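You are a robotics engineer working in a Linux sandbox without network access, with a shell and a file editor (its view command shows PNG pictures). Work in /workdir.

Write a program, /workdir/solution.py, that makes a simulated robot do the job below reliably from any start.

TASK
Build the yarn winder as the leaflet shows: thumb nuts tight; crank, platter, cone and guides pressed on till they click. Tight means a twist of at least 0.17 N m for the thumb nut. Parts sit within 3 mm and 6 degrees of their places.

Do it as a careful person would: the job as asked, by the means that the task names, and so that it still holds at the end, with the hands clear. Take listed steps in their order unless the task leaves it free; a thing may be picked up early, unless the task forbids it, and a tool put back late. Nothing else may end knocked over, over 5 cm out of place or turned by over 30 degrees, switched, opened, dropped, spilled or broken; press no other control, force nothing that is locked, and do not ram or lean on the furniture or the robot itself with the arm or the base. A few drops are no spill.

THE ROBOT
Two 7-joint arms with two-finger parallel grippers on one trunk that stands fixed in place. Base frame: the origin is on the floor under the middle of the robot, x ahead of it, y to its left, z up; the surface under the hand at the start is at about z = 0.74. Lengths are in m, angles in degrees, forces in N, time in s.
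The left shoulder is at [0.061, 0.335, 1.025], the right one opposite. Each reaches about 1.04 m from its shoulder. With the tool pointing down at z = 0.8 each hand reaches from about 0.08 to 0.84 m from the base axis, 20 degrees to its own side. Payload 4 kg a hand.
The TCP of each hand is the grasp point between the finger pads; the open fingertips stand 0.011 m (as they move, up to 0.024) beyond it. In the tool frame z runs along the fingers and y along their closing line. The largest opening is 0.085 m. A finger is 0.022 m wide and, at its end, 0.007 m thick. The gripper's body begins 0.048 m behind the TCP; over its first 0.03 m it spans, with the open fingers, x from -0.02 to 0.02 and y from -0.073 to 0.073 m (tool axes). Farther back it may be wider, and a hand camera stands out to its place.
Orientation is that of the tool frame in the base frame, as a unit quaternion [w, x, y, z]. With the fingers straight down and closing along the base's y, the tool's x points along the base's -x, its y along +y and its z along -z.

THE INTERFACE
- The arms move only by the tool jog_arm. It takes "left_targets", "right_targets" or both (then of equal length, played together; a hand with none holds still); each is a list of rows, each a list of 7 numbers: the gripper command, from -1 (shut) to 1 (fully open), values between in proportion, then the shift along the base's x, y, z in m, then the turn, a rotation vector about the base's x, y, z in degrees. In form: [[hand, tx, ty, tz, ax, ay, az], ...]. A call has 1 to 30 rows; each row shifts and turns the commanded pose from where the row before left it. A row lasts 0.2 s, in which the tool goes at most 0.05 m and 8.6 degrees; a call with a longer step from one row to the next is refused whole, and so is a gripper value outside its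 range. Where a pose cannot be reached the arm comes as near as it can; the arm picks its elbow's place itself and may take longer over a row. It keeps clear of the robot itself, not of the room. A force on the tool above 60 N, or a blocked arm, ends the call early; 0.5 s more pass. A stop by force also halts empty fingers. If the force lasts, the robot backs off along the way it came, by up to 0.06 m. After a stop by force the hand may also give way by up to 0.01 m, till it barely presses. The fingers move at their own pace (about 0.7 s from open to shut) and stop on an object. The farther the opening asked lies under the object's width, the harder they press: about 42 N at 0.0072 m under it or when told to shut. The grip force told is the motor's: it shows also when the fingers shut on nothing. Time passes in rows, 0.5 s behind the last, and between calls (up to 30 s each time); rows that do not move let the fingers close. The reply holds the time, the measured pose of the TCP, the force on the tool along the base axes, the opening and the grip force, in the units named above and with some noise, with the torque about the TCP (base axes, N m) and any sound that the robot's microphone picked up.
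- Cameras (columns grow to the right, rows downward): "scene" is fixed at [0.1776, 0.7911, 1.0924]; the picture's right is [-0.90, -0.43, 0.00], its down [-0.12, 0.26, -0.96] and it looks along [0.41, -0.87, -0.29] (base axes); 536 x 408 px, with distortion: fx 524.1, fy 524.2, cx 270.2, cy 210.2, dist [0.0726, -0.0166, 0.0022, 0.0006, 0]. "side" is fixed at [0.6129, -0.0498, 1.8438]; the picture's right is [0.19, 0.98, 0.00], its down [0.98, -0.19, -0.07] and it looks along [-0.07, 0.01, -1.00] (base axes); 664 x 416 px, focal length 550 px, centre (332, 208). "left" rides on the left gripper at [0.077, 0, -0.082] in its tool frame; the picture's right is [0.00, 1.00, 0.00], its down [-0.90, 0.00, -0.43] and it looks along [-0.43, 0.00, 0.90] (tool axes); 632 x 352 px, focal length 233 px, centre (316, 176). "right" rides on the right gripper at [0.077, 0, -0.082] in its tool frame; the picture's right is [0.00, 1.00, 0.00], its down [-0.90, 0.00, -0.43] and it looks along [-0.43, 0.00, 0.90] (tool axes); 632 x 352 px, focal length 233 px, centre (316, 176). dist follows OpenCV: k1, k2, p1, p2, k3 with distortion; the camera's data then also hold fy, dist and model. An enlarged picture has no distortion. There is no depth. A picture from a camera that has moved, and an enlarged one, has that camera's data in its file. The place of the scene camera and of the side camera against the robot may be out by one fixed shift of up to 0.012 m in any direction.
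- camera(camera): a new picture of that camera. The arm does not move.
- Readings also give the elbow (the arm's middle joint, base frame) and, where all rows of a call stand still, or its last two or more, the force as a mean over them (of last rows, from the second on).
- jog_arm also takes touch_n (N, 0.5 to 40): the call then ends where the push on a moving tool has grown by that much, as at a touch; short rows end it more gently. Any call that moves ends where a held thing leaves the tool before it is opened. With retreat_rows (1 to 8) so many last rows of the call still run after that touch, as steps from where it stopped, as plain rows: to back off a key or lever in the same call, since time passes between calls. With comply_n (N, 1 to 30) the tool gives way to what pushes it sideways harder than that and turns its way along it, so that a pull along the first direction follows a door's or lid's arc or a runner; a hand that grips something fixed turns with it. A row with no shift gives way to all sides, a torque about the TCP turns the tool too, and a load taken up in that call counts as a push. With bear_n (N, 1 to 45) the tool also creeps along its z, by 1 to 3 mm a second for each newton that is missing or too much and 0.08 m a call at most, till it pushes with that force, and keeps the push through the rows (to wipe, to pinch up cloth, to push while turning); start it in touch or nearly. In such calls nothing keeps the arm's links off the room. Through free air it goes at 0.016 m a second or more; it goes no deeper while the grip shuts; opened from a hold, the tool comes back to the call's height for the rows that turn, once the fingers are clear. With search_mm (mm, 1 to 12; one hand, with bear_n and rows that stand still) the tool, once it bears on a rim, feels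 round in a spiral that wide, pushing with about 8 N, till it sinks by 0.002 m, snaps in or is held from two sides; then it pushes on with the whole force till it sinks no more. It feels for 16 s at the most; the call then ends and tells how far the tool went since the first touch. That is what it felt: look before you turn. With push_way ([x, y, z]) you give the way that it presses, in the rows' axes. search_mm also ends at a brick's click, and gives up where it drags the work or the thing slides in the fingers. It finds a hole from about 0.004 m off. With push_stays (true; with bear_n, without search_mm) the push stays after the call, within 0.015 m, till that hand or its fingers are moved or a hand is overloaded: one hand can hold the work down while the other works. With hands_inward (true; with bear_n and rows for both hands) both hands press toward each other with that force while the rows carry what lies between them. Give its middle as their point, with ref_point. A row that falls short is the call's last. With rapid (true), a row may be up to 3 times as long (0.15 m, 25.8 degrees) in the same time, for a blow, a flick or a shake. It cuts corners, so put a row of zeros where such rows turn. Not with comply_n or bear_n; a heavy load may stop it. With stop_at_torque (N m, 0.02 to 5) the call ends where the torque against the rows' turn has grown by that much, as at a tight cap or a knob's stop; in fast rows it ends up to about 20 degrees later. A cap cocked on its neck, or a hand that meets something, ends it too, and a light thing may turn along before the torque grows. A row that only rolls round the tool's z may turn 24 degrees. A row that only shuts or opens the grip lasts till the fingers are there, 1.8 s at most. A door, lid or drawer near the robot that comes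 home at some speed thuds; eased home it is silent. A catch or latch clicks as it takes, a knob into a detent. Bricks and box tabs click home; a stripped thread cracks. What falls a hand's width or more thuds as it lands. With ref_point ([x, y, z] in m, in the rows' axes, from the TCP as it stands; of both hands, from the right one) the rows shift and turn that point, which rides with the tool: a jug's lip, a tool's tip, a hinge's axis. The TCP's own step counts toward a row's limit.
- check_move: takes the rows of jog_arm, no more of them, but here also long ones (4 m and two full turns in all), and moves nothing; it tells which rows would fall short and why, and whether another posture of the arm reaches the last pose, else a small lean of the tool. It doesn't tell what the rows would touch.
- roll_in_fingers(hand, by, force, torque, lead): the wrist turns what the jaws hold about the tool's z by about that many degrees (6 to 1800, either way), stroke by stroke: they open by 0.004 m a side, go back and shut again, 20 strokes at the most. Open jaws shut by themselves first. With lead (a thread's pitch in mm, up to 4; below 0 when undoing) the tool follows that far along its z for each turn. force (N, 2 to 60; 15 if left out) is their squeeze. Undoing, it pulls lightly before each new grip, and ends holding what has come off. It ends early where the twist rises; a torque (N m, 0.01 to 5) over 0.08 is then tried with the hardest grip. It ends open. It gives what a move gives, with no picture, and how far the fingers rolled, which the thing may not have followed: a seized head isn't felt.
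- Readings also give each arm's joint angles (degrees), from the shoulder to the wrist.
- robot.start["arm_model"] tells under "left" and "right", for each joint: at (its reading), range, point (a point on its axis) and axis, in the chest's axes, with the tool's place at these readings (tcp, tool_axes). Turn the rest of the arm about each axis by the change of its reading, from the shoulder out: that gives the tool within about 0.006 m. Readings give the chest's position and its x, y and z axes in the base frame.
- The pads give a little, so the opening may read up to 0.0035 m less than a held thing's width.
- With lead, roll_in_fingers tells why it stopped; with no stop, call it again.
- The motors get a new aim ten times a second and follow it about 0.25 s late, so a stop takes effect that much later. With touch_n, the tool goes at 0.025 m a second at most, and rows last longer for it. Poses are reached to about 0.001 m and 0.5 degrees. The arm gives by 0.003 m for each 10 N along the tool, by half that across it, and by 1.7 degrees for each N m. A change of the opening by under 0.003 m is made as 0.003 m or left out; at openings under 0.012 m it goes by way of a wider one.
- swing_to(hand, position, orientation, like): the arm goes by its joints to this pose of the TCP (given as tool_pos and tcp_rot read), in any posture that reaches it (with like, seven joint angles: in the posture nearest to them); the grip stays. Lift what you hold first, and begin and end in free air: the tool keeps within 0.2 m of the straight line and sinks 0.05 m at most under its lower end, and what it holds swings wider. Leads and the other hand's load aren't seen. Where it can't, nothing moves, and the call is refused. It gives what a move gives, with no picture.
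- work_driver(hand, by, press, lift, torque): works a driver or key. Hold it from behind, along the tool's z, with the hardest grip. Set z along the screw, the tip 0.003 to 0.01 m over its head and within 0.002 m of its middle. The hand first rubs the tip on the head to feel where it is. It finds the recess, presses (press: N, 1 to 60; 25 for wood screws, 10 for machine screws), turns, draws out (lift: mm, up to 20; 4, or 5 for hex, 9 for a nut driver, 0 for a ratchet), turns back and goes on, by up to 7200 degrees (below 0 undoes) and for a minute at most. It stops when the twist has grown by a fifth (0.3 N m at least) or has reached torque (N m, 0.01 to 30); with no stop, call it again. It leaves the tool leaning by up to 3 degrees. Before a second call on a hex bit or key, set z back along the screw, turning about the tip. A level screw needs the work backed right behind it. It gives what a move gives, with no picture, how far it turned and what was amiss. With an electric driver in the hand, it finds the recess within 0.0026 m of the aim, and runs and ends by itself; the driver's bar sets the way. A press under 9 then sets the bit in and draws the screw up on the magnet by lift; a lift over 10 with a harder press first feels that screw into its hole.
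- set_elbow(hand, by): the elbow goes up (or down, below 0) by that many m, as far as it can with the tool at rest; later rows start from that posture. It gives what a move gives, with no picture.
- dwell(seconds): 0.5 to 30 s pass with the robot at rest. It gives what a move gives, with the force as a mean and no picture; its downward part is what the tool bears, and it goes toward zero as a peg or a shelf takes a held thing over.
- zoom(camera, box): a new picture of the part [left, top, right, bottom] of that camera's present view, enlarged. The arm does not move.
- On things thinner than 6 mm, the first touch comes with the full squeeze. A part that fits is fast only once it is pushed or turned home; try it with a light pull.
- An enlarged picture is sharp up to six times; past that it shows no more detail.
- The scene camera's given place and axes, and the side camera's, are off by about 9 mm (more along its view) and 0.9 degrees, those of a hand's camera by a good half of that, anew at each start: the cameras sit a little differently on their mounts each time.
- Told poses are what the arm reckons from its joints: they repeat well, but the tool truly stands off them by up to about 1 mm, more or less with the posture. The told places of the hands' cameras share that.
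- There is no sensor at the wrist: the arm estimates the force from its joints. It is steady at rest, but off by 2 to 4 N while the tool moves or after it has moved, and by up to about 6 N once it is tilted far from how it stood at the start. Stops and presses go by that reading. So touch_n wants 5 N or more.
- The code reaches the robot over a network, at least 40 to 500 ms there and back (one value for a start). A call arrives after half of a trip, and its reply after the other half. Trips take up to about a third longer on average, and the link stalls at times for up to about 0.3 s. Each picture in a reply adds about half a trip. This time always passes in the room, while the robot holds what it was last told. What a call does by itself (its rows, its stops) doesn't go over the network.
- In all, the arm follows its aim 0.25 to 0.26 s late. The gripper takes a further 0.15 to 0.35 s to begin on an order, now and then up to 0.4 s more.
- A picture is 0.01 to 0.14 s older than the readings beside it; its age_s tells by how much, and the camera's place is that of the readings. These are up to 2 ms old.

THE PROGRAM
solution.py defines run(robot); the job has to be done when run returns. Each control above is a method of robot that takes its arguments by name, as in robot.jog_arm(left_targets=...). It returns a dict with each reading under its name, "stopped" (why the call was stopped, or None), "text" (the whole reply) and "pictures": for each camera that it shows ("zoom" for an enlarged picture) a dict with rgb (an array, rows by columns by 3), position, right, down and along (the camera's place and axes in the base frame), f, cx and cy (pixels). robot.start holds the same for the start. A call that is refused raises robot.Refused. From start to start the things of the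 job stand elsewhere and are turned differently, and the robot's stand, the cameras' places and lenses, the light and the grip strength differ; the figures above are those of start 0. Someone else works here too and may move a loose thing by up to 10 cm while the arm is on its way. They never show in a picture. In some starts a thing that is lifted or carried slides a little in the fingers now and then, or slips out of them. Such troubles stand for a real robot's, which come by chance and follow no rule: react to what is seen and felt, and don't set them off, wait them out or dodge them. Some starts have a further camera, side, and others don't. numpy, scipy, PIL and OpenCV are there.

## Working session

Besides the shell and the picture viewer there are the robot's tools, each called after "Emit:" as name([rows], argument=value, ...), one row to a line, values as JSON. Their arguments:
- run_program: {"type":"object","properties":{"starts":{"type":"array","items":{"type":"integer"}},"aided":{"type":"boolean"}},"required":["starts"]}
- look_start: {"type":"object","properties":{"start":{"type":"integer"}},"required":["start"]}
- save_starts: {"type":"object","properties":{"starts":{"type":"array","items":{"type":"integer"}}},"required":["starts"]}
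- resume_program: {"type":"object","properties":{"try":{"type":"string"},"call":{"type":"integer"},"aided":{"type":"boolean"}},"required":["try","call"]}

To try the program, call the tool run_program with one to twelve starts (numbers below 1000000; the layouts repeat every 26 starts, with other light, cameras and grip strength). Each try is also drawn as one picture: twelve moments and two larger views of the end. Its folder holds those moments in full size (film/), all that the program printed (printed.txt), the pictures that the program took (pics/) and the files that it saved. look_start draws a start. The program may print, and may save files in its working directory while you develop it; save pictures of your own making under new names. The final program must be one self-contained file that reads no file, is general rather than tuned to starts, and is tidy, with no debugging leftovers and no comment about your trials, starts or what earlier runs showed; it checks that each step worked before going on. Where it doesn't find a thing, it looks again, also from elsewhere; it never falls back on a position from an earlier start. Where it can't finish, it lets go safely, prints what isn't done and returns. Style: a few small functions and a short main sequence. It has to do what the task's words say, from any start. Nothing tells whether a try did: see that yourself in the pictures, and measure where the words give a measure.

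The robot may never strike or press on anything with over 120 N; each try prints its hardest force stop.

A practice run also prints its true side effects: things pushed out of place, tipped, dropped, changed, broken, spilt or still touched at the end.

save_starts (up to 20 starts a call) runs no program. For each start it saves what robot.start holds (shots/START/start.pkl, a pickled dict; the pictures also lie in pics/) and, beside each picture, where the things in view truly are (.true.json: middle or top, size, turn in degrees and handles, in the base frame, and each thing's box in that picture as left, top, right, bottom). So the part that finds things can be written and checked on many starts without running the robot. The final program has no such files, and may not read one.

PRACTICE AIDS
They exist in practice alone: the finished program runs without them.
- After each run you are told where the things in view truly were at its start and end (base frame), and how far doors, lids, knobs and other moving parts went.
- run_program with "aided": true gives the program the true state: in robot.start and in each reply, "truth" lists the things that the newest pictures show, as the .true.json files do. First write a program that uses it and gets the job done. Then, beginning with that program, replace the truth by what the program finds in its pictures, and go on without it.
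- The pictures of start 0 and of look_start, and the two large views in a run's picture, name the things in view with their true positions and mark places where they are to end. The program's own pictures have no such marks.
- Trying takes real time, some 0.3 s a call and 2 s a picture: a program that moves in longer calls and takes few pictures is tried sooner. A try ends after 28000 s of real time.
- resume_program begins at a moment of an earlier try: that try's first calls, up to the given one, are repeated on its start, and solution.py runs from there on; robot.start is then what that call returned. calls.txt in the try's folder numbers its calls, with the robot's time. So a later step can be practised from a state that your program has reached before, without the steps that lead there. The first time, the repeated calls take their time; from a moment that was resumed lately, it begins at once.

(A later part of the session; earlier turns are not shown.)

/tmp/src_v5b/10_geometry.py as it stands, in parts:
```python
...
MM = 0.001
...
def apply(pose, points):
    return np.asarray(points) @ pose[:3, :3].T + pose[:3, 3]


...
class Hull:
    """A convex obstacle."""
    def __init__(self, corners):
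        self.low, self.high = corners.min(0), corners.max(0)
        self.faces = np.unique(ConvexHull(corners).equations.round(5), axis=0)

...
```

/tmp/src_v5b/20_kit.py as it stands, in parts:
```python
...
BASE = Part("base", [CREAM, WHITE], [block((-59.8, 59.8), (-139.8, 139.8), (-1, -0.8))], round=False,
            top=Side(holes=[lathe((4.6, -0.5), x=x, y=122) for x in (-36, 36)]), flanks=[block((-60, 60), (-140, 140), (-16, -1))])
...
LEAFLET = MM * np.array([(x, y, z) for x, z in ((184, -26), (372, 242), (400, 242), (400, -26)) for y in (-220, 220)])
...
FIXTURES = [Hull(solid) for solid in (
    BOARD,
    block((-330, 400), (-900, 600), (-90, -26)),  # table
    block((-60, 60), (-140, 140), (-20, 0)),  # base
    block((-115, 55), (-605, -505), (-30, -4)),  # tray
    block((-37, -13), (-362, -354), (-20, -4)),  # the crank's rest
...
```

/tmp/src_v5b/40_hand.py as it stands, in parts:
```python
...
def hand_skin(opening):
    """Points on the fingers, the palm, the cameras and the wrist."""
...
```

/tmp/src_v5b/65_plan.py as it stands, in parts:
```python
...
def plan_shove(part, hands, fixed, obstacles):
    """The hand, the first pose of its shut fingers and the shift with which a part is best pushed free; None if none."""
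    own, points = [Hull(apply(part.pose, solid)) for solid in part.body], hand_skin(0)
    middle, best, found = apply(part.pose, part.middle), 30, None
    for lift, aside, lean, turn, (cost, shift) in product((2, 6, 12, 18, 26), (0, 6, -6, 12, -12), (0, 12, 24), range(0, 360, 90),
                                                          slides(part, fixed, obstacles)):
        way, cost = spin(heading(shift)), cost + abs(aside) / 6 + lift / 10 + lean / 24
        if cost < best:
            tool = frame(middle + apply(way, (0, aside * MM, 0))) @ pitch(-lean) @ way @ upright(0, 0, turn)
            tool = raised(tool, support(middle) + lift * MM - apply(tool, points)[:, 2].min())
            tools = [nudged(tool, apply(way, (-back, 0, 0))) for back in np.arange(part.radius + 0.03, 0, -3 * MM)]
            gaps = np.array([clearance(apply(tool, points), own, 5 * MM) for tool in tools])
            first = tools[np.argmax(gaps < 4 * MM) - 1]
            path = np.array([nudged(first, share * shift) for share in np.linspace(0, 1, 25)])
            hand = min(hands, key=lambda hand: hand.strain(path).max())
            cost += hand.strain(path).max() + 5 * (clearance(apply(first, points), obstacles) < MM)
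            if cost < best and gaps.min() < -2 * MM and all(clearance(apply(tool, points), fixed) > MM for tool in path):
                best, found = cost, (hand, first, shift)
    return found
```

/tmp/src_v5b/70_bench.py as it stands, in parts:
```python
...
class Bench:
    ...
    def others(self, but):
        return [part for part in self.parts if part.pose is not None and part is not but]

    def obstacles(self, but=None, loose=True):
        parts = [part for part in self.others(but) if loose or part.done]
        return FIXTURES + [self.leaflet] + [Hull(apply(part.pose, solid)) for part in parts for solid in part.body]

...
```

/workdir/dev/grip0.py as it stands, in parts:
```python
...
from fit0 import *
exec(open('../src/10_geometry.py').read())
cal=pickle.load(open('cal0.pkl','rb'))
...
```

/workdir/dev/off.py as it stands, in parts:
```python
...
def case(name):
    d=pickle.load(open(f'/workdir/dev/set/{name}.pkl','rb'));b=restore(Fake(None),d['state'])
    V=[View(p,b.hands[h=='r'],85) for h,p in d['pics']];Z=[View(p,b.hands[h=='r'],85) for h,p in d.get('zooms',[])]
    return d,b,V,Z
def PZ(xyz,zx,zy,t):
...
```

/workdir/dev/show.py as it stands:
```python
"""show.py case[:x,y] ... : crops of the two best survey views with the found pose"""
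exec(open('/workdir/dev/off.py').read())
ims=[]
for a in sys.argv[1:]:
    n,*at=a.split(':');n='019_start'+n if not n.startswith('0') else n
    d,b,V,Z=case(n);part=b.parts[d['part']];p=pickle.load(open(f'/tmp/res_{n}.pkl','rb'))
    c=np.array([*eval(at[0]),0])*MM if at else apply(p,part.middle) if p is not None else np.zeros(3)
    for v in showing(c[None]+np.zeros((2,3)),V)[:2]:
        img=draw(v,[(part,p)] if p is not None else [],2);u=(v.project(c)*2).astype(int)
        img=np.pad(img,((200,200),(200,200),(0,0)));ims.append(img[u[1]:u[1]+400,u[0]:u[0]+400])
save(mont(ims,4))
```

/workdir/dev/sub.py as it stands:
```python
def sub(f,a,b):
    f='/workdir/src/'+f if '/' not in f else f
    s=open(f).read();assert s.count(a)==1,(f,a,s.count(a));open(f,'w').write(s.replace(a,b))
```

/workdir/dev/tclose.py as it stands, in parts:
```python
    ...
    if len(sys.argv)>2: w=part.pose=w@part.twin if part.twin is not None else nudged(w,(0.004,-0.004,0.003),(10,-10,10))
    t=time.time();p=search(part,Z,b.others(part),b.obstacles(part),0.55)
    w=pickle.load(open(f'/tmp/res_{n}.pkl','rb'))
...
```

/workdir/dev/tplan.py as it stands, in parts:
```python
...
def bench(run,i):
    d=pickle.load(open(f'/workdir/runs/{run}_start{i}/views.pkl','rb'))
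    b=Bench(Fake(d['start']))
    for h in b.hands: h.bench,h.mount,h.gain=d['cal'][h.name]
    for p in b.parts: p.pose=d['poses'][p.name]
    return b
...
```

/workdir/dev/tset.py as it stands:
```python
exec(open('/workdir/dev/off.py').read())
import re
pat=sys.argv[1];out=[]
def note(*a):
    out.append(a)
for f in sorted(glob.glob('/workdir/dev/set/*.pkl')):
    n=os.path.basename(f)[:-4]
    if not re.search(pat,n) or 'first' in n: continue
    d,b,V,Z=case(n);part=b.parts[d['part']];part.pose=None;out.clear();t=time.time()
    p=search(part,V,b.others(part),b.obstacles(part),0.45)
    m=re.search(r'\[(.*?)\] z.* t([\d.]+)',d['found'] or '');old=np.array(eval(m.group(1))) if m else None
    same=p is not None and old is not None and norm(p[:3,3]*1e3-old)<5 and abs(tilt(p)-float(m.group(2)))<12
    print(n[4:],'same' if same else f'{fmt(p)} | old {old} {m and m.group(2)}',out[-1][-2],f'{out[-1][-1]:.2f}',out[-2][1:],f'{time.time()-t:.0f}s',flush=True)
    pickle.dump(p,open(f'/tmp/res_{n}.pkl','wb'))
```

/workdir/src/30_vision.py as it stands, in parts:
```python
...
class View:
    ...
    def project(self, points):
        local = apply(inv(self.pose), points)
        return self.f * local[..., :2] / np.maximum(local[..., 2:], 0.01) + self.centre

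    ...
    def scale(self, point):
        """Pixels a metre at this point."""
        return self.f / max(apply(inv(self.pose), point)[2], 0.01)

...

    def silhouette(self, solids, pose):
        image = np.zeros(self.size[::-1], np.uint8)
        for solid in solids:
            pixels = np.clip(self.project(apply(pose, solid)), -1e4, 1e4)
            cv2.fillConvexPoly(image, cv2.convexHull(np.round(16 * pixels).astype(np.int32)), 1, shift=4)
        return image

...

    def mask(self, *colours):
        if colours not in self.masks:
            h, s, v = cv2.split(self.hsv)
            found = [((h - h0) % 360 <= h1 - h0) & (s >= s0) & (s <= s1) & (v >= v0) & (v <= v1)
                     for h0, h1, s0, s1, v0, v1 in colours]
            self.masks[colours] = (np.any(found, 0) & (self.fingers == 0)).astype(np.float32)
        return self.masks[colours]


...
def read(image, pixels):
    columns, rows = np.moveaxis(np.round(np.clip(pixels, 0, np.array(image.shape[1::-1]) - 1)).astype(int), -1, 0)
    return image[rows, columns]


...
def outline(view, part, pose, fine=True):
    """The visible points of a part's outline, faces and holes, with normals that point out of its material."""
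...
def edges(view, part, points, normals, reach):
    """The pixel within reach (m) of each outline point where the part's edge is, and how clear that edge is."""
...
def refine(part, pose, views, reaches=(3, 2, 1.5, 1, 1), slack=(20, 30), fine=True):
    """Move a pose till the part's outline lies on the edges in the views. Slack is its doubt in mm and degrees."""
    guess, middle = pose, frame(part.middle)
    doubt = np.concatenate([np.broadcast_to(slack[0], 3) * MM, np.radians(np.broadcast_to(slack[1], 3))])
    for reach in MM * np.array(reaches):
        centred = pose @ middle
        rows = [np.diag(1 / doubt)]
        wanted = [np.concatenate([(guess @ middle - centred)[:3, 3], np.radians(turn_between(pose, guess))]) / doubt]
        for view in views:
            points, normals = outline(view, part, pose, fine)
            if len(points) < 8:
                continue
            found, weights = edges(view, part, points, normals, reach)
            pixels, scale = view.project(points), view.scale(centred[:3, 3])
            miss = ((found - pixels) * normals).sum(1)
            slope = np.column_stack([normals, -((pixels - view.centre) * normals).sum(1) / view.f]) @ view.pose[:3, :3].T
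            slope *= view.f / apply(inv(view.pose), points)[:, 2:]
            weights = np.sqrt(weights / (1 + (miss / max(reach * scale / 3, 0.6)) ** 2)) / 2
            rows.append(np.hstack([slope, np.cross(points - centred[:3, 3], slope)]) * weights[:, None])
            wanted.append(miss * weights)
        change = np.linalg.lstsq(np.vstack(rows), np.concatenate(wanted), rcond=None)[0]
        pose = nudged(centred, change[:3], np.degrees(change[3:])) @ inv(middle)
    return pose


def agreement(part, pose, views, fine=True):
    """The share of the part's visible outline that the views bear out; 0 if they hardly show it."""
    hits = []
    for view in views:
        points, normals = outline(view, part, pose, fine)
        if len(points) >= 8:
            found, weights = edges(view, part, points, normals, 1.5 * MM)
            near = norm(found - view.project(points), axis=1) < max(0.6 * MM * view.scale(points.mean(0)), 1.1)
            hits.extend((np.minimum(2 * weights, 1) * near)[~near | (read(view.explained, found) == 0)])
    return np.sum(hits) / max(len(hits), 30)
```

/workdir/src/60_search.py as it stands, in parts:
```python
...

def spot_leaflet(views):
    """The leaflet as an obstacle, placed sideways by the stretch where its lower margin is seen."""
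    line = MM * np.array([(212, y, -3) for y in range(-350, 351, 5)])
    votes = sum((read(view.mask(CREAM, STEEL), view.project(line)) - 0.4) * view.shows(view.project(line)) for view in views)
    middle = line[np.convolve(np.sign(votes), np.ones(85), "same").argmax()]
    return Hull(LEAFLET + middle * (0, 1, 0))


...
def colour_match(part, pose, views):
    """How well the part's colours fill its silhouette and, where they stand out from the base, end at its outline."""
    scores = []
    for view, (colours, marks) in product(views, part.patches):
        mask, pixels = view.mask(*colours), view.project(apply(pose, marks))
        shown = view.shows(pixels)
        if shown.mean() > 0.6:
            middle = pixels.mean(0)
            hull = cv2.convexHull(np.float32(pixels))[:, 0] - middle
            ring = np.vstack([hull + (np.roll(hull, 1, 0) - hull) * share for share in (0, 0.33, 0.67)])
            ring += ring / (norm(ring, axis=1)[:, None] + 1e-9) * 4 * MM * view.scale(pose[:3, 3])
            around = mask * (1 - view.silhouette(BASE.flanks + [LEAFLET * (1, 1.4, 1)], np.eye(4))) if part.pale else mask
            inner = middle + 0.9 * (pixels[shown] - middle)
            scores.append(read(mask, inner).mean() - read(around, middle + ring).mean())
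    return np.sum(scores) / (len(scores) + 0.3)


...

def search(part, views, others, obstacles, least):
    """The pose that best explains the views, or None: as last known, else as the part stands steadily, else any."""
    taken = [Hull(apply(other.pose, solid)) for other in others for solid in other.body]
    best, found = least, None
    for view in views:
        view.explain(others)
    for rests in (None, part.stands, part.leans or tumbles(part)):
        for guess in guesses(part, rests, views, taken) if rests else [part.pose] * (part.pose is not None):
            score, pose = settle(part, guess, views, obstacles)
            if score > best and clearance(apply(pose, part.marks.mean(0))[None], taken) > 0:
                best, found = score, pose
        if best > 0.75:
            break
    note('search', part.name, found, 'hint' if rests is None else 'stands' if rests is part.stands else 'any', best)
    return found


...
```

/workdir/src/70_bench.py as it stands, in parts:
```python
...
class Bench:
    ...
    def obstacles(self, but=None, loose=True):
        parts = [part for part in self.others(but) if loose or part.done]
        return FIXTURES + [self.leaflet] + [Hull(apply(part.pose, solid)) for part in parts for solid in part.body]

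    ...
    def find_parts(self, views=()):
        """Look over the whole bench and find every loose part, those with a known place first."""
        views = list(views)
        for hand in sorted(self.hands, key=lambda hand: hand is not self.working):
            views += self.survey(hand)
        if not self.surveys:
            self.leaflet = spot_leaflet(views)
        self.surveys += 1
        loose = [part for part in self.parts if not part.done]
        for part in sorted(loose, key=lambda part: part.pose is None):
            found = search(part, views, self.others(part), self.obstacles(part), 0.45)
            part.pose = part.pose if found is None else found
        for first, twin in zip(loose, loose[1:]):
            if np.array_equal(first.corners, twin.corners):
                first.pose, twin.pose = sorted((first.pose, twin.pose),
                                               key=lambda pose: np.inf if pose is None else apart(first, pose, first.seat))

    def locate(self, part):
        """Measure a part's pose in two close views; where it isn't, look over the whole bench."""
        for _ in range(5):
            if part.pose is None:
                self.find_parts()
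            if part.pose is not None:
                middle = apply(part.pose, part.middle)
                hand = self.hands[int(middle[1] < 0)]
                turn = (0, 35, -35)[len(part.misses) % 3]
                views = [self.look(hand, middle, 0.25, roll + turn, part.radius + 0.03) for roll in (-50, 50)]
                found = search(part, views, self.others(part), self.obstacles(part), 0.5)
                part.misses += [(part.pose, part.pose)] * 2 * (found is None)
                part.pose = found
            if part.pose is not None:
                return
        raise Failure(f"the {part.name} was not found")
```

```bash
cd /workdir; pkill -f tset.py; cat > /tmp/p2.py <<'E'
exec(open('/workdir/dev/sub.py').read())
sub('10_geometry.py','''        self.low, self.high = corners.min(0), corners.max(0)''','''        self.corners, self.low, self.high = corners, corners.min(0), corners.max(0)''')
s=open('/workdir/src/30_vision.py').read()
a=s.index('    def silhouette');b=s.index('    def mask(')
s=s[:a]+'''    def polygon(self, points):
        """The outline of a convex solid, in sixteenths of a pixel."""
        return cv2.convexHull(np.round(16 * np.clip(self.project(points), -1e4, 1e4)).astype(np.int32))

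    def silhouette(self, solids, pose):
        image = np.zeros(self.size[::-1], np.uint8)
        for solid in solids:
            cv2.fillConvexPoly(image, self.polygon(apply(pose, solid)), 1, shift=4)
        return image

    def explain(self, leaflet, solids):
        """Mark the leaflet and the edges of these solids, so that they aren't taken for those of a part."""
        self.explained = self.silhouette([leaflet], np.eye(4))
        for solid in solids:
            cv2.polylines(self.explained, [self.polygon(solid)], True, 1, max(int(2 * MM * self.scale(solid[0])), 2), shift=4)

'''+s[b:]
a=s.index('    hits = []\n    for view in views:')
s=s[:a]+'''    hits, total = [], 0
    for view in views:
        points, normals = outline(view, part, pose, fine)
        if len(points) >= 8:
            found, weights = edges(view, part, points, normals, 1.5 * MM)
            near = norm(found - view.project(points), axis=1) < max(0.6 * MM * view.scale(points.mean(0)), 1.1)
            hits.extend((np.minimum(2 * weights, 1) * near)[read(view.explained, found) == 0])
            total += len(points)
    return np.sum(hits) / max(len(hits), 0.7 * total, 30)
'''
s=s.replace('def agreement(part, pose, views, fine=True)','def agreement(part, pose, views)').replace('''        points, normals = outline(view, part, pose, fine)
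        if len(points) >= 8:''','''        points, normals = outline(view, part, pose)
        if len(points) >= 8:''')
open('/workdir/src/30_vision.py','w').write(s)
sub('60_search.py','''    for view in views:
        view.explain(others)
''','')
sub('60_search.py','''mask * (1 - view.silhouette(BASE.flanks + [LEAFLET * (1, 1.4, 1)], np.eye(4))) if part.pale''','''mask * (1 - (view.silhouette(BASE.flanks, np.eye(4)) | view.explained)) if part.pale''')
sub('60_search.py','''def search(part, views, others, obstacles, least):''','''def search(bench, part, views, least):''')
sub('60_search.py','''    taken = [Hull(apply(other.pose, solid)) for other in others for solid in other.body]
''','''    obstacles, taken = bench.obstacles(but=part), hulls(bench.others(but=part))
    for view in views:
        view.explain(bench.leaflet.corners, BASE.body + [hull.corners for hull in taken])
''')
sub('60_search.py','''def spot_leaflet(''','''def hulls(parts):
    return [Hull(apply(part.pose, solid)) for part in parts for solid in part.body]


def spot_leaflet(''')
sub('70_bench.py','''        parts = [part for part in self.others(but) if loose or part.done]
        return FIXTURES + [self.leaflet] + [Hull(apply(part.pose, solid)) for part in parts for solid in part.body]''','''        return FIXTURES + [self.leaflet] + hulls(part for part in self.others(but) if loose or part.done)''')
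sub('70_bench.py','search(part, views, self.others(part), self.obstacles(part), 0.45)','search(self, part, views, 0.45)')
sub('70_bench.py','search(part, views, self.others(part), self.obstacles(part), 0.5)','search(self, part, views, 0.5)')
sub('65_plan.py','[Hull(apply(part.pose, solid)) for solid in part.body], hand_skin(0)','hulls([part]), hand_skin(0)')
E
python3 /tmp/p2.py; grep -n "agreement(" src/*.py | grep -v "^src/30.*def"; sed -i 's/search(part,V,b.others(part),b.obstacles(part),/search(b,part,V,/; s/search(part,Z,b.others(part),b.obstacles(part),/search(b,part,Z,/' dev/*.py; grep -n "search(" dev/*.py | cut -c1-150; cat dev/tfirst.py; sed -n 1,200p dev/off.py | grep -n "def case"
```

```text
src/50_calib.py:27:    return frame(pose[:3, 3]) @ spin(heading(pose[:, 0])) if agreement(BASE, pose, [view]) > 0.6 else None
src/60_search.py:153:        pose = refine(part, max(turned, key=lambda p: agreement(part, p, views)), views, (3, 2, 2), (20, turn))
src/60_search.py:168:    score = agreement(part, pose, views) * np.clip(colour_match(part, pose, views) / 0.75, 0, 1) ** 0.5
src/80_work.py:18:        score = agreement(part, pose, [view])
src/80_work.py:188:    note('base', base, agreement(BASE, base, [view]))
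src/80_work.py:189:    if agreement(BASE, base, [view]) > 0.6:
dev/cal0.py:11:            v.M=v.told@exp(x[:6]);S,N,UV=outline(model(x),exp(x[6:12]),v);d,g=search(v,UV,N,r)
dev/dims.py:30:            pose=search(part,vs,[]) if key in('nut','platter') else fit(part,d['poses'][part.name],vs)
dev/fit0.py:41:def search(v,UV,N,r):
dev/geo.py:17:            S,N,UV=outline(sol(x),pose(x),v,3,union);d,g=search(v,UV,N,r);ok=g>5;obs.append((S[ok],N[ok],(UV+N*d[:,None])[ok]))
dev/geo.py:36:            S,Nn,UV=outline([s*1e-3 for s in model(*x[6:])],M,v,3);d,g=search(v,UV,Nn,4);t+=g.mean()
dev/mkset.py:23:        found=[l for l in seg[:pl[0] if pl else None] if re.search('# (search|hint) '+part,l)]
dev/off.py:51:        import re;o=float(re.search(r' o([\d.]+) g',L[m]).group(1))
dev/tclose.py:7:    if not re.search(sys.argv[1],n) or 'first' in n: continue
dev/tclose.py:11:    t=time.time();p=search(b,part,Z,0.55)
dev/tfirst.py:8:    if not re.search(sys.argv[1],n): continue
dev/tguess.py:7:    if not re.search(sys.argv[1],n): continue
dev/tsearch.py:8:        part.pose=search(part,V,[apply(p.pose,p.middle) for p in parts if p.pose is not None])
dev/tset.py:8:    if not re.search(pat,n) or 'first' in n: continue
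dev/tset.py:10:    p=search(b,part,V,0.45)
dev/tset.py:11:    m=re.search(r'\[(.*?)\] z.* t([\d.]+)',d['found'] or '');old=np.array(eval(m.group(1))) if m else None
"""first surveys: calibration from the saved views and search for all parts; compared with the run's result"""
exec(open('/workdir/dev/off.py').read())
import re
out=[]
def note(*a): out.append(a)
for f in sorted(glob.glob('/workdir/dev/set/*_first.pkl')):
    n=os.path.basename(f)[:-4]
    if not re.search(sys.argv[1],n): continue
    d,b,V,Z=case(n);old=[p.pose for p in b.parts];t=time.time()
    for p in b.parts: p.pose=None
    b.survey=lambda h:[];out.clear()
    b.find_parts(V)
    sc=[f'{o[-1]:.2f}{o[-2][0]}' for o in out if o[0]=='search']
    bad=[f'{p.name}: {fmt(p.pose)} old {fmt(o)}' for p,o in zip(b.parts,old) if p.pose is None or o is None or apart(p,p.pose,o)>0.004]
    print(n,sc,bad,f'{time.time()-t:.0f}s',flush=True)
55:def case(name):
```

```bash
cd /workdir; python3 - <<'E'
exec(open('/workdir/dev/sub.py').read())
sub('/workdir/dev/off.py',"    return d,b,V,Z","    if 'L' not in d['state']: b.leaflet=spot_leaflet(V)\n    return d,b,V,Z")
E
export OMP_NUM_THREADS=1; (python3 dev/tset.py '020_start.*_far' > /tmp/o1.txt 2>&1 &) ; timeout 560 python3 dev/tset.py '019_start.*_far'; sleep 60; cat /tmp/o1.txt
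```

```text
start16_far-yarn-guide1 [61.6, 183.6, -4.7] z[-21.2, -67.1] t81.6 h-171.3 | old [ 101.9 -374.5  -17.9] 0.0 any 0.74 (32168, 25) 86s
start17_far-yarn-guide1 [71.7, 206.4, -14.4] z[-16.3, -68.0] t75.6 h-102.9 | old None None stands 0.81 (31276, 33) 13s
start18_far-yarn-guide1 [90.4, 301.3, -13.6] z[2.3, -84.9] t85.5 h-72.8 | old [  93.1 -375.9  -18. ] 0.0 any 0.64 (28843, 21) 94s
start19_far-yarn-guide1 [146.9, 224.3, -14.3] z[28.6, -61.3] t87.7 h-136.7 | old [  93.5 -375.9  -18. ] 0.0 any 0.67 (19572, 19) 71s
start20_far-yarn-guide1 same stands 0.86 (23053, 24) 9s
start21_far-yarn-guide1 [126.1, 166.6, -11.8] z[-33.8, -56.0] t86.8 h-42.9 | old [  95.  -375.8  -17.3] 0.0 stands 0.83 (30217, 26) 10s
start13_far-yarn-guide1 [96.4, 230.8, -9.0] z[58.1, -31.9] t88.8 h-117.7 | old [  15.7 -127.8   29.3] 86.0 any 0.67 (17980, 19) 69s
start14_far-yarn-guide1 same stands 0.93 (22149, 25) 10s
start23_far-yarn-guide1 [22.1, 338.2, -11.7] z[-78.6, 10.9] t87.0 h-141.9 | old [ -14.5 -127.2   26.5] 85.9 stands 0.83 (25235, 23) 11s
start23_far-yarn-guide4 [24.1, 179.0, -5.2] z[-50.7, 39.3] t91.0 h45.9 | old [ 23.2 178.3 -12.9] 87.2 any 0.63 (18267, 15) 74s
start25_far-yarn-guide1 same stands 0.79 (18128, 18) 12s
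start3_far-yarn-guide1 [43.7, 151.9, -13.8] z[-0.1, -11.0] t11.0 h-71.4 | old [ -13.9 -111.3   68.4] 119.6 any 0.70 (19890, 15) 72s
start6_far-yarn-guide1 [91.2, 225.8, -9.0] z[63.1, -26.9] t89.1 h-112.1 | old [ -15.1 -127.1   31. ] 84.2 stands 0.76 (18743, 22) 11s
start7_far-yarn-guide1 same stands 0.79 (29411, 24) 10s
```

```bash
cd /workdir; python3 dev/show.py 16_far-yarn-guide1 18_far-yarn-guide1 19_far-yarn-guide1 020_start23_far-yarn-guide4 020_start3_far-yarn-guide1 020_start13_far-yarn-guide1; export OMP_NUM_THREADS=1; (python3 dev/tset.py '^0(15|18|20)_.*(gear|nut|crank|platter|cone)' > /tmp/o1.txt 2>&1 &) ; (python3 dev/tset.py '^019_.*(gear|nut|crank|platter|cone)' > /tmp/o2.txt 2>&1 &)
```

```text
(no output)
```

View /tmp/a.png

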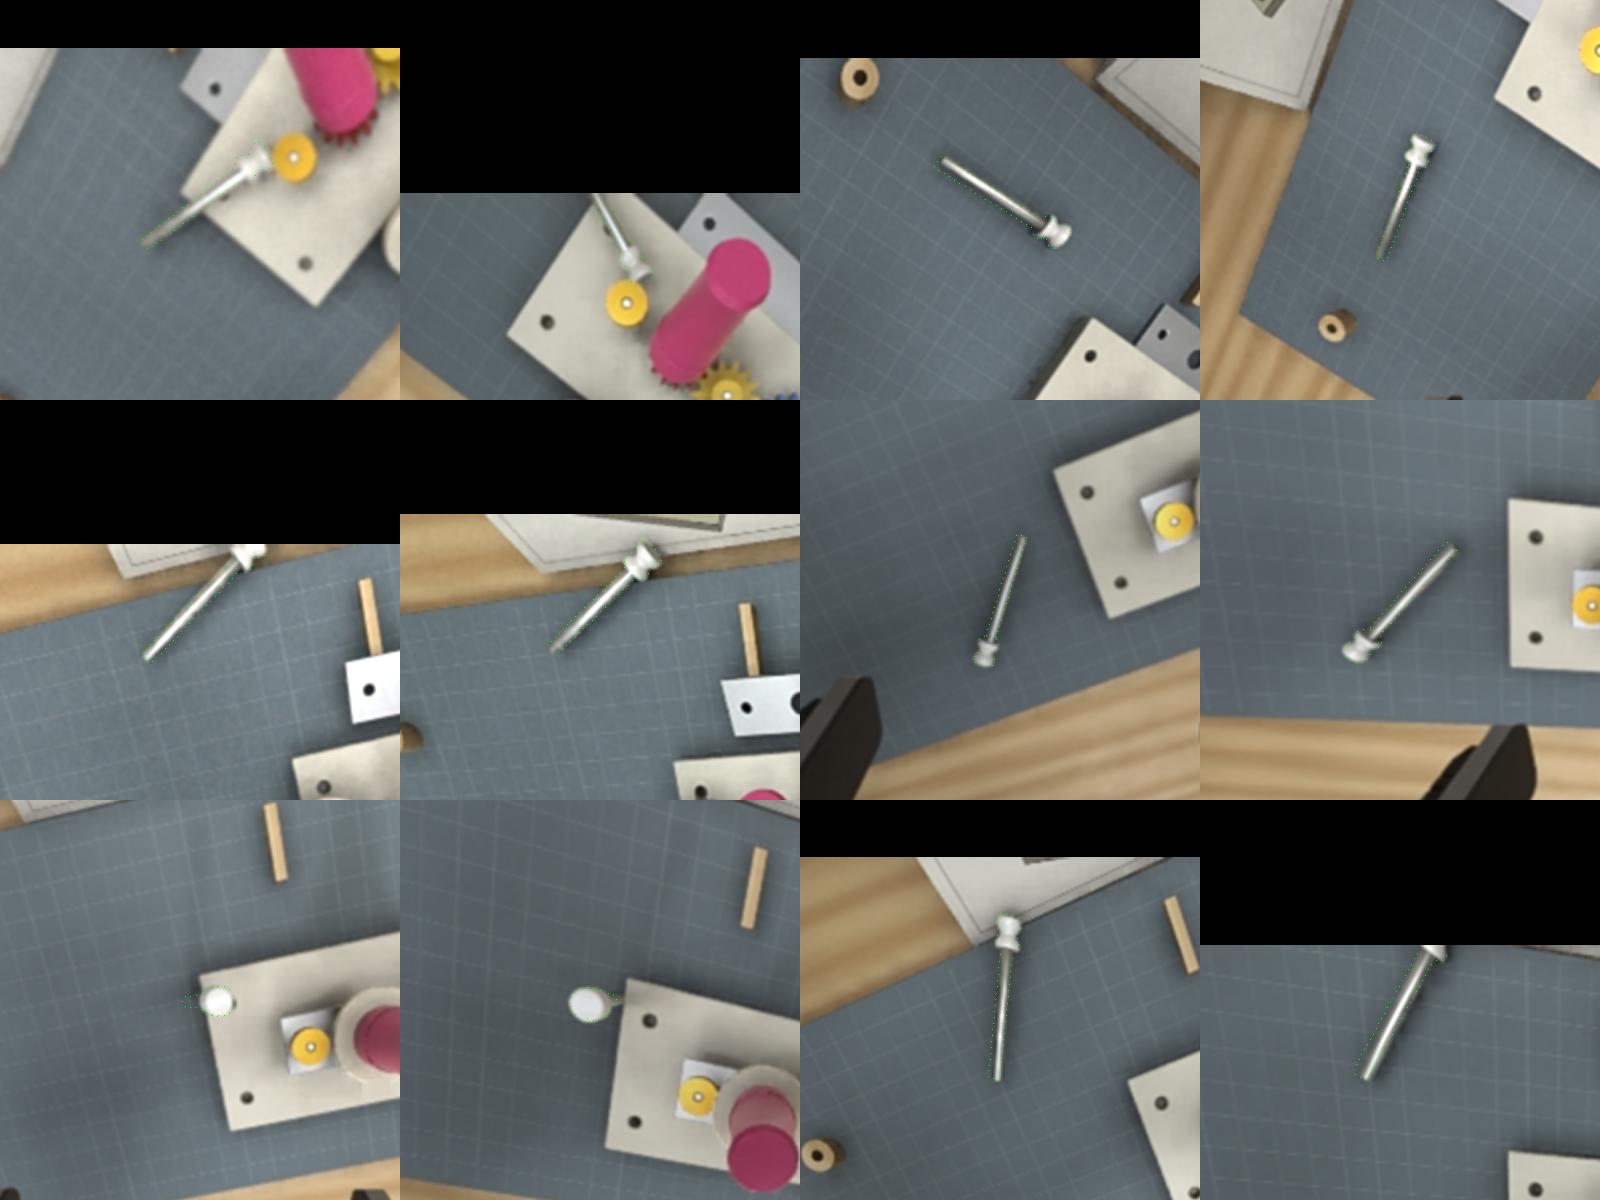

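```bash
cd /workdir; awk '/DROPPED gear plate/{f=1} /placed gear plate/{f=0} f&&/# (search gear plate|shove|SETBACK|plan|follow)|checkpoint/' runs/020_start23/log.txt | head -40 | cut -c1-150; echo; awk '/DROPPED right/{f=1} f&&/# (search right|shove|SETBACK|plan)|checkpoint/' runs/020_start22/log.txt | head -16 | cut -c1-150
```

```text
   # SETBACK dropped gear plate
== checkpoint setback gear plate 1 153
   # search gear plate [77.3, -6.7, -9.9] z[5.6, 3.1] t6.4 h-1.7 any 0.74
   # search gear plate [-39.6, 67.3, 11.4] z[-41.2, -0.8] t41.2 h-3.2 any 0.66
   # shove gear plate left [-0.7, 108.2, 25.7] z[-0.0, 0.0] t180.0 h-45.0 [-0.06 -0.06  0.  ]
   # search gear plate [80.7, -6.1, -5.1] z[-6.3, 5.6] t8.4 h-179.4 any 0.59
   # search gear plate [-41.4, -14.2, 18.1] z[-55.1, -0.2] t55.1 h175.8 any 0.79
   # shove gear plate left [-9.3, -34.2, 41.7] z[-0.0, 0.0] t180.0 h-30.0 [-0.05  0.03  0.  ]
   # search gear plate None any 0.45
   # search gear plate None any 0.5
   # search gear plate [77.0, -6.4, -9.6] z[5.8, 3.4] t6.7 h-1.9 any 0.71
   # search gear plate [-41.6, 18.8, 11.1] z[-46.8, 0.3] t46.8 h-178.1 any 0.63
   # shove gear plate left [-6.7, -2.6, 49.7] z[-0.0, 0.0] t180.0 h-30.0 [-0.05  0.03  0.  ]
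   # search gear plate [-45.4, -30.8, 10.6] z[-55.4, -0.4] t55.4 h-2.9 any 0.56
   # search gear plate [81.4, -7.5, -21.4] z[0.0, 0.0] t0.0 h-0.1 any 0.61
   # SETBACK the gear plate can be neither taken nor pushed free
== checkpoint setback gear plate 2 346
   # search gear plate [-39.9, -22.1, 20.1] z[-56.3, 0.3] t56.3 h-162.6 any 0.91
   # shove gear plate left [-6.8, -31.6, 41.7] z[-0.0, 0.0] t180.0 h-15.0 [-0.06  0.02  0.  ]
   # search gear plate None any 0.45
   # search gear plate None any 0.5
   # search gear plate [77.1, -6.6, -9.5] z[5.8, 3.2] t6.6 h-1.8 any 0.78
   # search gear plate [-45.1, -80.4, 11.3] z[-55.8, 0.0] t55.8 h179.0 any 0.64
   # shove gear plate right [-11.2, -143.5, 25.7] z[-0.0, -0.0] t180.0 h30.0 [-0.05  0.09  0.  ]
   # search gear plate [80.6, -6.2, -6.8] z[-5.5, 4.7] t7.2 h-179.7 any 0.61
   # search gear plate [-43.5, -79.5, 9.3] z[-48.1, -0.1] t48.1 h179.0 any 0.62
   # shove gear plate right [-9.7, -150.4, 27.6] z[12.0, 0.0] t168.0 h-60.5 [-0.05  0.09  0.  ]
   # search gear plate None any 0.45
   # search gear plate [82.4, -5.6, -19.2] z[-0.1, -0.4] t0.5 h0.2 stands 0.85
   # SETBACK the gear plate can be neither taken nor pushed free
== checkpoint setback gear plate 3 508
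   # search gear plate [-43.4, 20.8, 11.4] z[-52.0, -0.1] t52.0 h-1.3 any 0.66
   # shove gear plate left [-11.2, 0.9, 49.7] z[-0.0, 0.0] t180.0 h-30.0 [-0.05  0.03  0.  ]
   # search gear plate [77.1, -6.6, -9.8] z[6.9, 3.3] t7.6 h-1.9 any 0.74
   # search gear plate [-44.9, -73.2, 11.1] z[-55.0, -0.0] t55.0 h178.6 any 0.65
   # shove gear plate right [-14.7, -81.9, 41.7] z[-0.0, 0.0] t180.0 h-15.0 [-0.05  0.01  0.  ]
   # search gear plate [80.4, -6.3, -7.1] z[-5.6, 4.4] t7.2 h-179.7 any 0.63
   # search gear plate [-44.6, -73.9, 10.8] z[-54.2, -0.1] t54.2 h178.8 any 0.64
   # shove gear plate right [-14.3, -82.7, 41.7] z[-0.0, 0.0] t180.0 h-15.0 [-0.05  0.01  0.  ]
   # search gear plate [230.0, -195.0, 15.0] z[-20.5, 36.0] t43.2 h-57.3 any 0.46

   # SETBACK dropped right thumb nut
== checkpoint setback right thumb nut 2 349
   # search right thumb nut [13.9, -203.1, -1.6] z[0.7, -2.2] t177.7 h-164.7 stands 0.85
   # search right thumb nut [14.1, -202.4, -3.2] z[1.5, 0.0] t178.5 h107.8 any 0.69
   # plan right thumb nut stopover left 24.5 [-0.0, -16.4, -10.0] z[0.0, 60.0] t60.0 h90.0 6.6
   # SETBACK the left arm was stopped: stopped (left hand): the held thing left the tool; the commanded pose is now the measured one
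== checkpoint setback right thumb nut 3 400
   # search right thumb nut [189.1, 235.5, -4.9] z[-34.5, 55.5] t91.2 h19.8 stands 0.89
   # search right thumb nut [188.2, 236.1, -5.1] z[-32.8, 57.2] t90.5 h-145.9 stands 0.77
   # SETBACK the right thumb nut can be neither taken nor pushed free
== checkpoint setback right thumb nut 4 437
   # search right thumb nut [188.5, 236.1, -5.0] z[-32.8, 57.2] t90.6 h-82.4 stands 0.75
   # SETBACK the right thumb nut can be neither taken nor pushed free
== checkpoint setback right thumb nut 5 445
   # search right thumb nut [188.4, 236.2, -4.7] z[-32.7, 57.3] t90.2 h-147.2 stands 0.78
   # SETBACK the right thumb nut can be neither taken nor pushed free
```

```bash
cd /workdir; cat dev/chain.py; cat /tmp/o1.txt /tmp/o2.txt | cut -c1-170
```

```text
exec(open('/workdir/dev/off.py').read())
S=pickle.load(open('/workdir/runs/015_start5/states.pkl','rb'))
rng=np.random.default_rng(int(sys.argv[1]) if len(sys.argv)>1 else 0)
names=[p.name for p in kit()]
def chain(b,part):
    goals=seats(b,part);steps=[]
    for _ in range(4):
        obs=b.obstacles(but=part)
        d=plan(part,goals,b.hands,obs)
        if d: steps.append(f'direct {d[0].name[0]} w{d[2].width} c{d[2].cost:.1f}');return steps,True
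        st=stopovers(part,obs);w=plan(part,st,b.hands,obs)
        if w is None: return steps+['NONE'],False
        g=easiest(w[0],st,w[2],obs)[1];part.pose=g
        steps.append(f'stop {w[0].name[0]} w{w[2].width} c{w[2].cost:.1f} -> t{tilt(g):.0f}')
    return steps,False
for i,name in enumerate(names):
    if name in('right thumb nut','near yarn guide') or (len(sys.argv)>2 and sys.argv[2] not in name): continue
    st=S['surveyed'] if i==0 else S['placed '+names[i-1]]
    for rest in K[name].stands+[pitch(180)]*(name in('idler gear','left thumb nut','platter','small gear')):
        for trial in range(3):
            b=restore(Fake(None),st);part=b.parts[i]
            for _ in range(100):
                xy=np.array([rng.uniform(-0.22,0.17),rng.uniform(-0.45,0.45),0.0]);z=float(support(xy))
                turn=spin(rng.uniform(0,360))@rest
                pose=frame(xy+(z-apply(turn,part.corners)[:,2].min())*UP)@turn
                c=clearance(apply(pose,part.skin)+0.002*UP,b.obstacles(but=part))
                if c>0 and z<0: break
            part.pose=pose;t=time.time();steps,ok=chain(b,part)
            print('ok ' if ok else 'BAD',name,fmt(pose),steps,f'{time.time()-t:.0f}s',flush=True)
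start2_small-gear0 [-39.6, 177.9, 6.3] z[-7.0, 69.0] t109.7 h-48.4 | old None None stands 0.84 (308, 2) 17s
start16_crank1 same stands 0.85 (411, 12) 4s
start16_gear-plate1 same stands 1.01 (15515, 20) 10s
```

```bash
cd /workdir; for i in $(seq 57); do pgrep -f tset.py >/dev/null || break; sleep 10; done; cat /tmp/o1.txt /tmp/o2.txt | wc -l
```

```text
67
```

```bash
cd /workdir; for i in $(seq 57); do pgrep -f "dev/tset" >/dev/null || break; sleep 10; done; cat /tmp/o1.txt /tmp/o2.txt | wc -l
```

```text
100
```

```bash
cd /workdir; ps aux | grep "dev/tset" | grep -v grep | wc -l; cat /tmp/o1.txt /tmp/o2.txt | grep -v " same " | sed 's/ z\[[^]]*\]//' | cut -c1-150; echo; cat /tmp/o1.txt /tmp/o2.txt | grep " same " | awk '{printf "%s:%s ",$1,$4}' | sed 's/start//g'
```

```text
0
start2_small-gear0 [-39.6, 177.9, 6.3] t109.7 h-48.4 | old None None stands 0.84 (308, 2) 17s
start2_small-gear1 [-132.2, 138.4, -4.0] t96.1 h-121.0 | old None None stands 0.94 (288, 5) 15s
start4_idler-gear0 [83.4, 235.9, 2.4] t174.3 h173.3 | old None None stands 0.77 (296, 2) 11s
start5_idler-gear0 [54.5, 400.2, -17.0] t0.0 h1.7 | old None None stands 1.00 (309, 4) 8s
start5_idler-gear2 [33.7, 164.7, -16.6] t0.0 h0.8 | old None None stands 0.99 (262, 3) 10s
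start2_idler-gear1 [20.5, 24.9, 21.5] t141.5 h-103.7 | old [15.1 21.5 13.3] 40.0 any 0.88 (410, 4) 41s
start13_gear-plate1 [86.1, -9.1, -15.8] t0.0 h1.3 | old [ 89.5 149.6 -17.1] 0.0 stands 1.05 (15010, 21) 9s
start22_gear-plate1 [82.5, -25.2, -16.4] t0.0 h-0.8 | old [ 81.9 161.8 -16.8] 0.0 stands 0.97 (17459, 19) 8s
start22_right-thumb-nut3 None | old [188.2 236.1  -5.1] 90.5 any 0.45 (52, 2) 9s
start23_gear-plate1 [77.3, -6.7, -9.9] t6.4 h-1.7 | old [ 81.4  -7.5 -21.4] 0.0 any 0.74 (13477, 18) 54s
start23_right-thumb-nut1 [-1.1, -113.1, 53.1] t176.2 h-170.8 | old [  -0.3 -113.4   32.6] 0.0 stands 0.76 (110, 4) 5s
start25_gear-plate1 [88.9, -17.3, -15.3] t0.0 h0.1 | old [  88.6 -146.3  -17.1] 0.0 stands 0.95 (7219, 18) 7s
start3_gear-plate1 [87.2, -13.8, -15.4] t0.0 h1.7 | old [ 91.1 160.1 -16.5] 0.0 stands 1.05 (14435, 18) 9s
start6_gear-plate1 [88.0, -18.1, -17.2] t0.0 h2.1 | old [ 95.9 155.1 -16.6] 0.0 stands 0.96 (14844, 20) 10s
start16_platter1 [-1.5, 44.0, 48.7] t33.2 h-7.6 | old None None stands 0.78 (26777, 26) 9s
start17_crank1 [-53.5, -38.7, 19.3] t91.3 h-175.0 | old None None any 0.57 (839, 10) 75s
start17_gear-plate1 [91.7, -15.7, -11.1] t17.6 h0.3 | old [ 91.  -15.5 -11.8] 0.0 stands 0.96 (24386, 22) 14s
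start17_platter1 [-61.5, 5.0, -2.4] t47.9 h17.5 | old None None stands 0.89 (26458, 33) 10s
start17_small-gear1 [6.2, 125.6, 20.0] t129.3 h-68.7 | old [  6.9 133.2  13.7] 50.1 stands 0.94 (378, 5) 15s
start18_crank2 [-25.6, -272.1, 11.9] t154.8 h-101.7 | old [ -24.8 -270.     4.9] 148.8 any 0.61 (2205, 13) 74s
start18_platter1 [-0.3, 37.5, 46.9] t25.3 h-143.0 | old None None any 0.72 (15412, 14) 30s
start19_crank1 [-14.2, -94.2, 55.1] t93.0 h135.0 | old None None any 0.71 (195, 4) 23s
start19_platter1 [-0.7, 125.4, -0.6] t0.0 h20.8 | old None None stands 0.96 (19699, 21) 6s
start19_right-thumb-nut1 [24.9, -162.2, -9.9] t28.0 h-89.8 | old [  24.2 -167.3  -16.2] 0.8 any 0.64 (346, 6) 10s
start19_winding-cone1 [-219.9, -110.0, -5.9] t87.9 h95.1 | old [-210.8 -111.    -8.4] 91.8 any 0.67 (3452, 8) 16s
start20_idler-gear2 [6.7, 111.7, 20.7] t146.3 h145.5 | old [  8.  111.3   0. ] 0.0 any 0.67 (204, 2) 33s
start20_platter1 [-17.9, -283.0, 18.8] t140.6 h51.9 | old [ -39.  -285.4   -7.6] 41.6 stands 0.94 (18431, 16) 7s
start20_right-thumb-nut1 [15.0, -183.1, -17.9] t0.0 h4.3 | old [  14.8 -183.2   -3. ] 179.3 stands 0.85 (338, 4) 4s
start21_platter1 [17.4, 153.5, 22.5] t178.3 h174.5 | old None None stands 0.99 (28392, 25) 7s

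13_crank1:0.78 13_platter1:0.53 13_right-thumb-nut1:0.99 14_crank1:0.82 14_gear-plate1:1.02 14_platter1:0.93 14_right-thumb-nut1:1.03 14_right-thumb-nut2:1.01 22_right-thumb-nut1:1.01 22_right-thumb-nut2:0.86 23_crank1:0.85 23_left-thumb-nut1:1.04 23_platter1:0.79 25_crank1:0.81 25_platter1:0.97 25_right-thumb-nut1:1.00 3_crank1:0.79 3_platter1:0.92 3_right-thumb-nut1:0.96 6_crank1:0.79 6_platter2:0.96 6_right-thumb-nut1:0.89 7_crank1:0.86 7_gear-plate1:1.00 7_platter1:0.86 7_right-thumb-nut1:0.86 16_crank1:0.85 16_gear-plate1:1.01 16_idler-gear1:0.97 16_large-gear1:0.90 16_left-thumb-nut1:0.90 16_right-thumb-nut1:1.04 16_small-gear1:0.87 16_winding-cone1:0.97 17_idler-gear1:1.08 17_large-gear1:0.86 17_left-thumb-nut1:0.99 17_right-thumb-nut1:0.97 17_winding-cone1:0.87 18_crank1:0.74 18_gear-plate1:0.90 18_idler-gear1:0.94 18_large-gear1:0.70 18_left-thumb-nut1:0.95 18_right-thumb-nut1:0.77 18_small-gear1:0.86 18_winding-cone1:0.85 19_gear-plate1:1.00 19_idler-gear1:1.04 19_large-gear1:0.86 19_left-thumb-nut1:0.96 19_left-thumb-nut2:1.00 19_small-gear1:0.91 20_crank1:0.81 20_gear-plate1:0.99 20_large-gear1:0.81 20_left-thumb-nut2:1.02 20_right-thumb-nut3:0.78 20_right-thumb-nut4:0.86 20_small-gear1:0.92 20_winding-cone1:0.93 21_crank1:0.85 21_gear-plate1:0.86 21_idler-gear1:0.96 21_large-gear1:0.88 21_left-thumb-nut1:0.90 21_left-thumb-nut3:1.01 21_right-thumb-nut1:0.99 21_right-thumb-nut2:0.85 21_small-gear1:0.96 21_winding-cone1:0.97 
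```

```bash
cd /workdir; python3 - <<'E'
exec(open('/workdir/dev/sub.py').read())
sub('30_vision.py','''    def explain(self, leaflet, solids):
        """Mark the leaflet and the edges of these solids, so that they aren't taken for those of a part."""
        self.explained = self.silhouette([leaflet], np.eye(4))
        for solid in solids:''','''    def explain(self, areas, solids):
        """Mark these areas and the edges of these solids, so that they aren't taken for the edges of a part."""
        self.explained = self.silhouette(areas, np.eye(4))
        for solid in solids:''')
sub('60_search.py','''        view.explain(bench.leaflet.corners, BASE.body + [hull.corners for hull in taken])
''','''        view.explain([bench.leaflet.corners] * part.pale, (BASE.body + [hull.corners for hull in taken]) * part.pale)
''')
E
grep -h "search platter" runs/020_start13/log.txt | head; python3 dev/show.py 020_start13_platter1 020_start23_gear-plate1 17_crank1 18_platter1
```

```text
   # search platter [-51.9, 208.7, -15.4] z[-0.0, 0.0] t0.0 h3.8 stands 0.93
   # search platter [-53.5, 209.0, -16.8] z[0.7, -0.0] t0.7 h10.4 hint 0.96
   # search platter [-53.2, 209.5, -15.2] z[0.7, 0.0] t0.7 h13.0 hint 0.9
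   # search platter [-53.7, 209.7, -15.4] z[0.7, 0.1] t0.7 h22.3 hint 0.94
   # search platter [-53.7, 209.1, -17.3] z[-0.2, 0.6] t0.6 h30.0 hint 0.95
   # search platter [-52.9, 209.4, -16.5] z[-0.3, 0.5] t0.6 h37.3 hint 0.78
   # search platter [0.2, 48.1, 48.4] z[9.9, 28.2] t30.2 h-101.4 stands 0.76
   # search platter [1.4, 47.7, 47.3] z[7.3, 30.9] t31.9 h0.9 any 0.71
```

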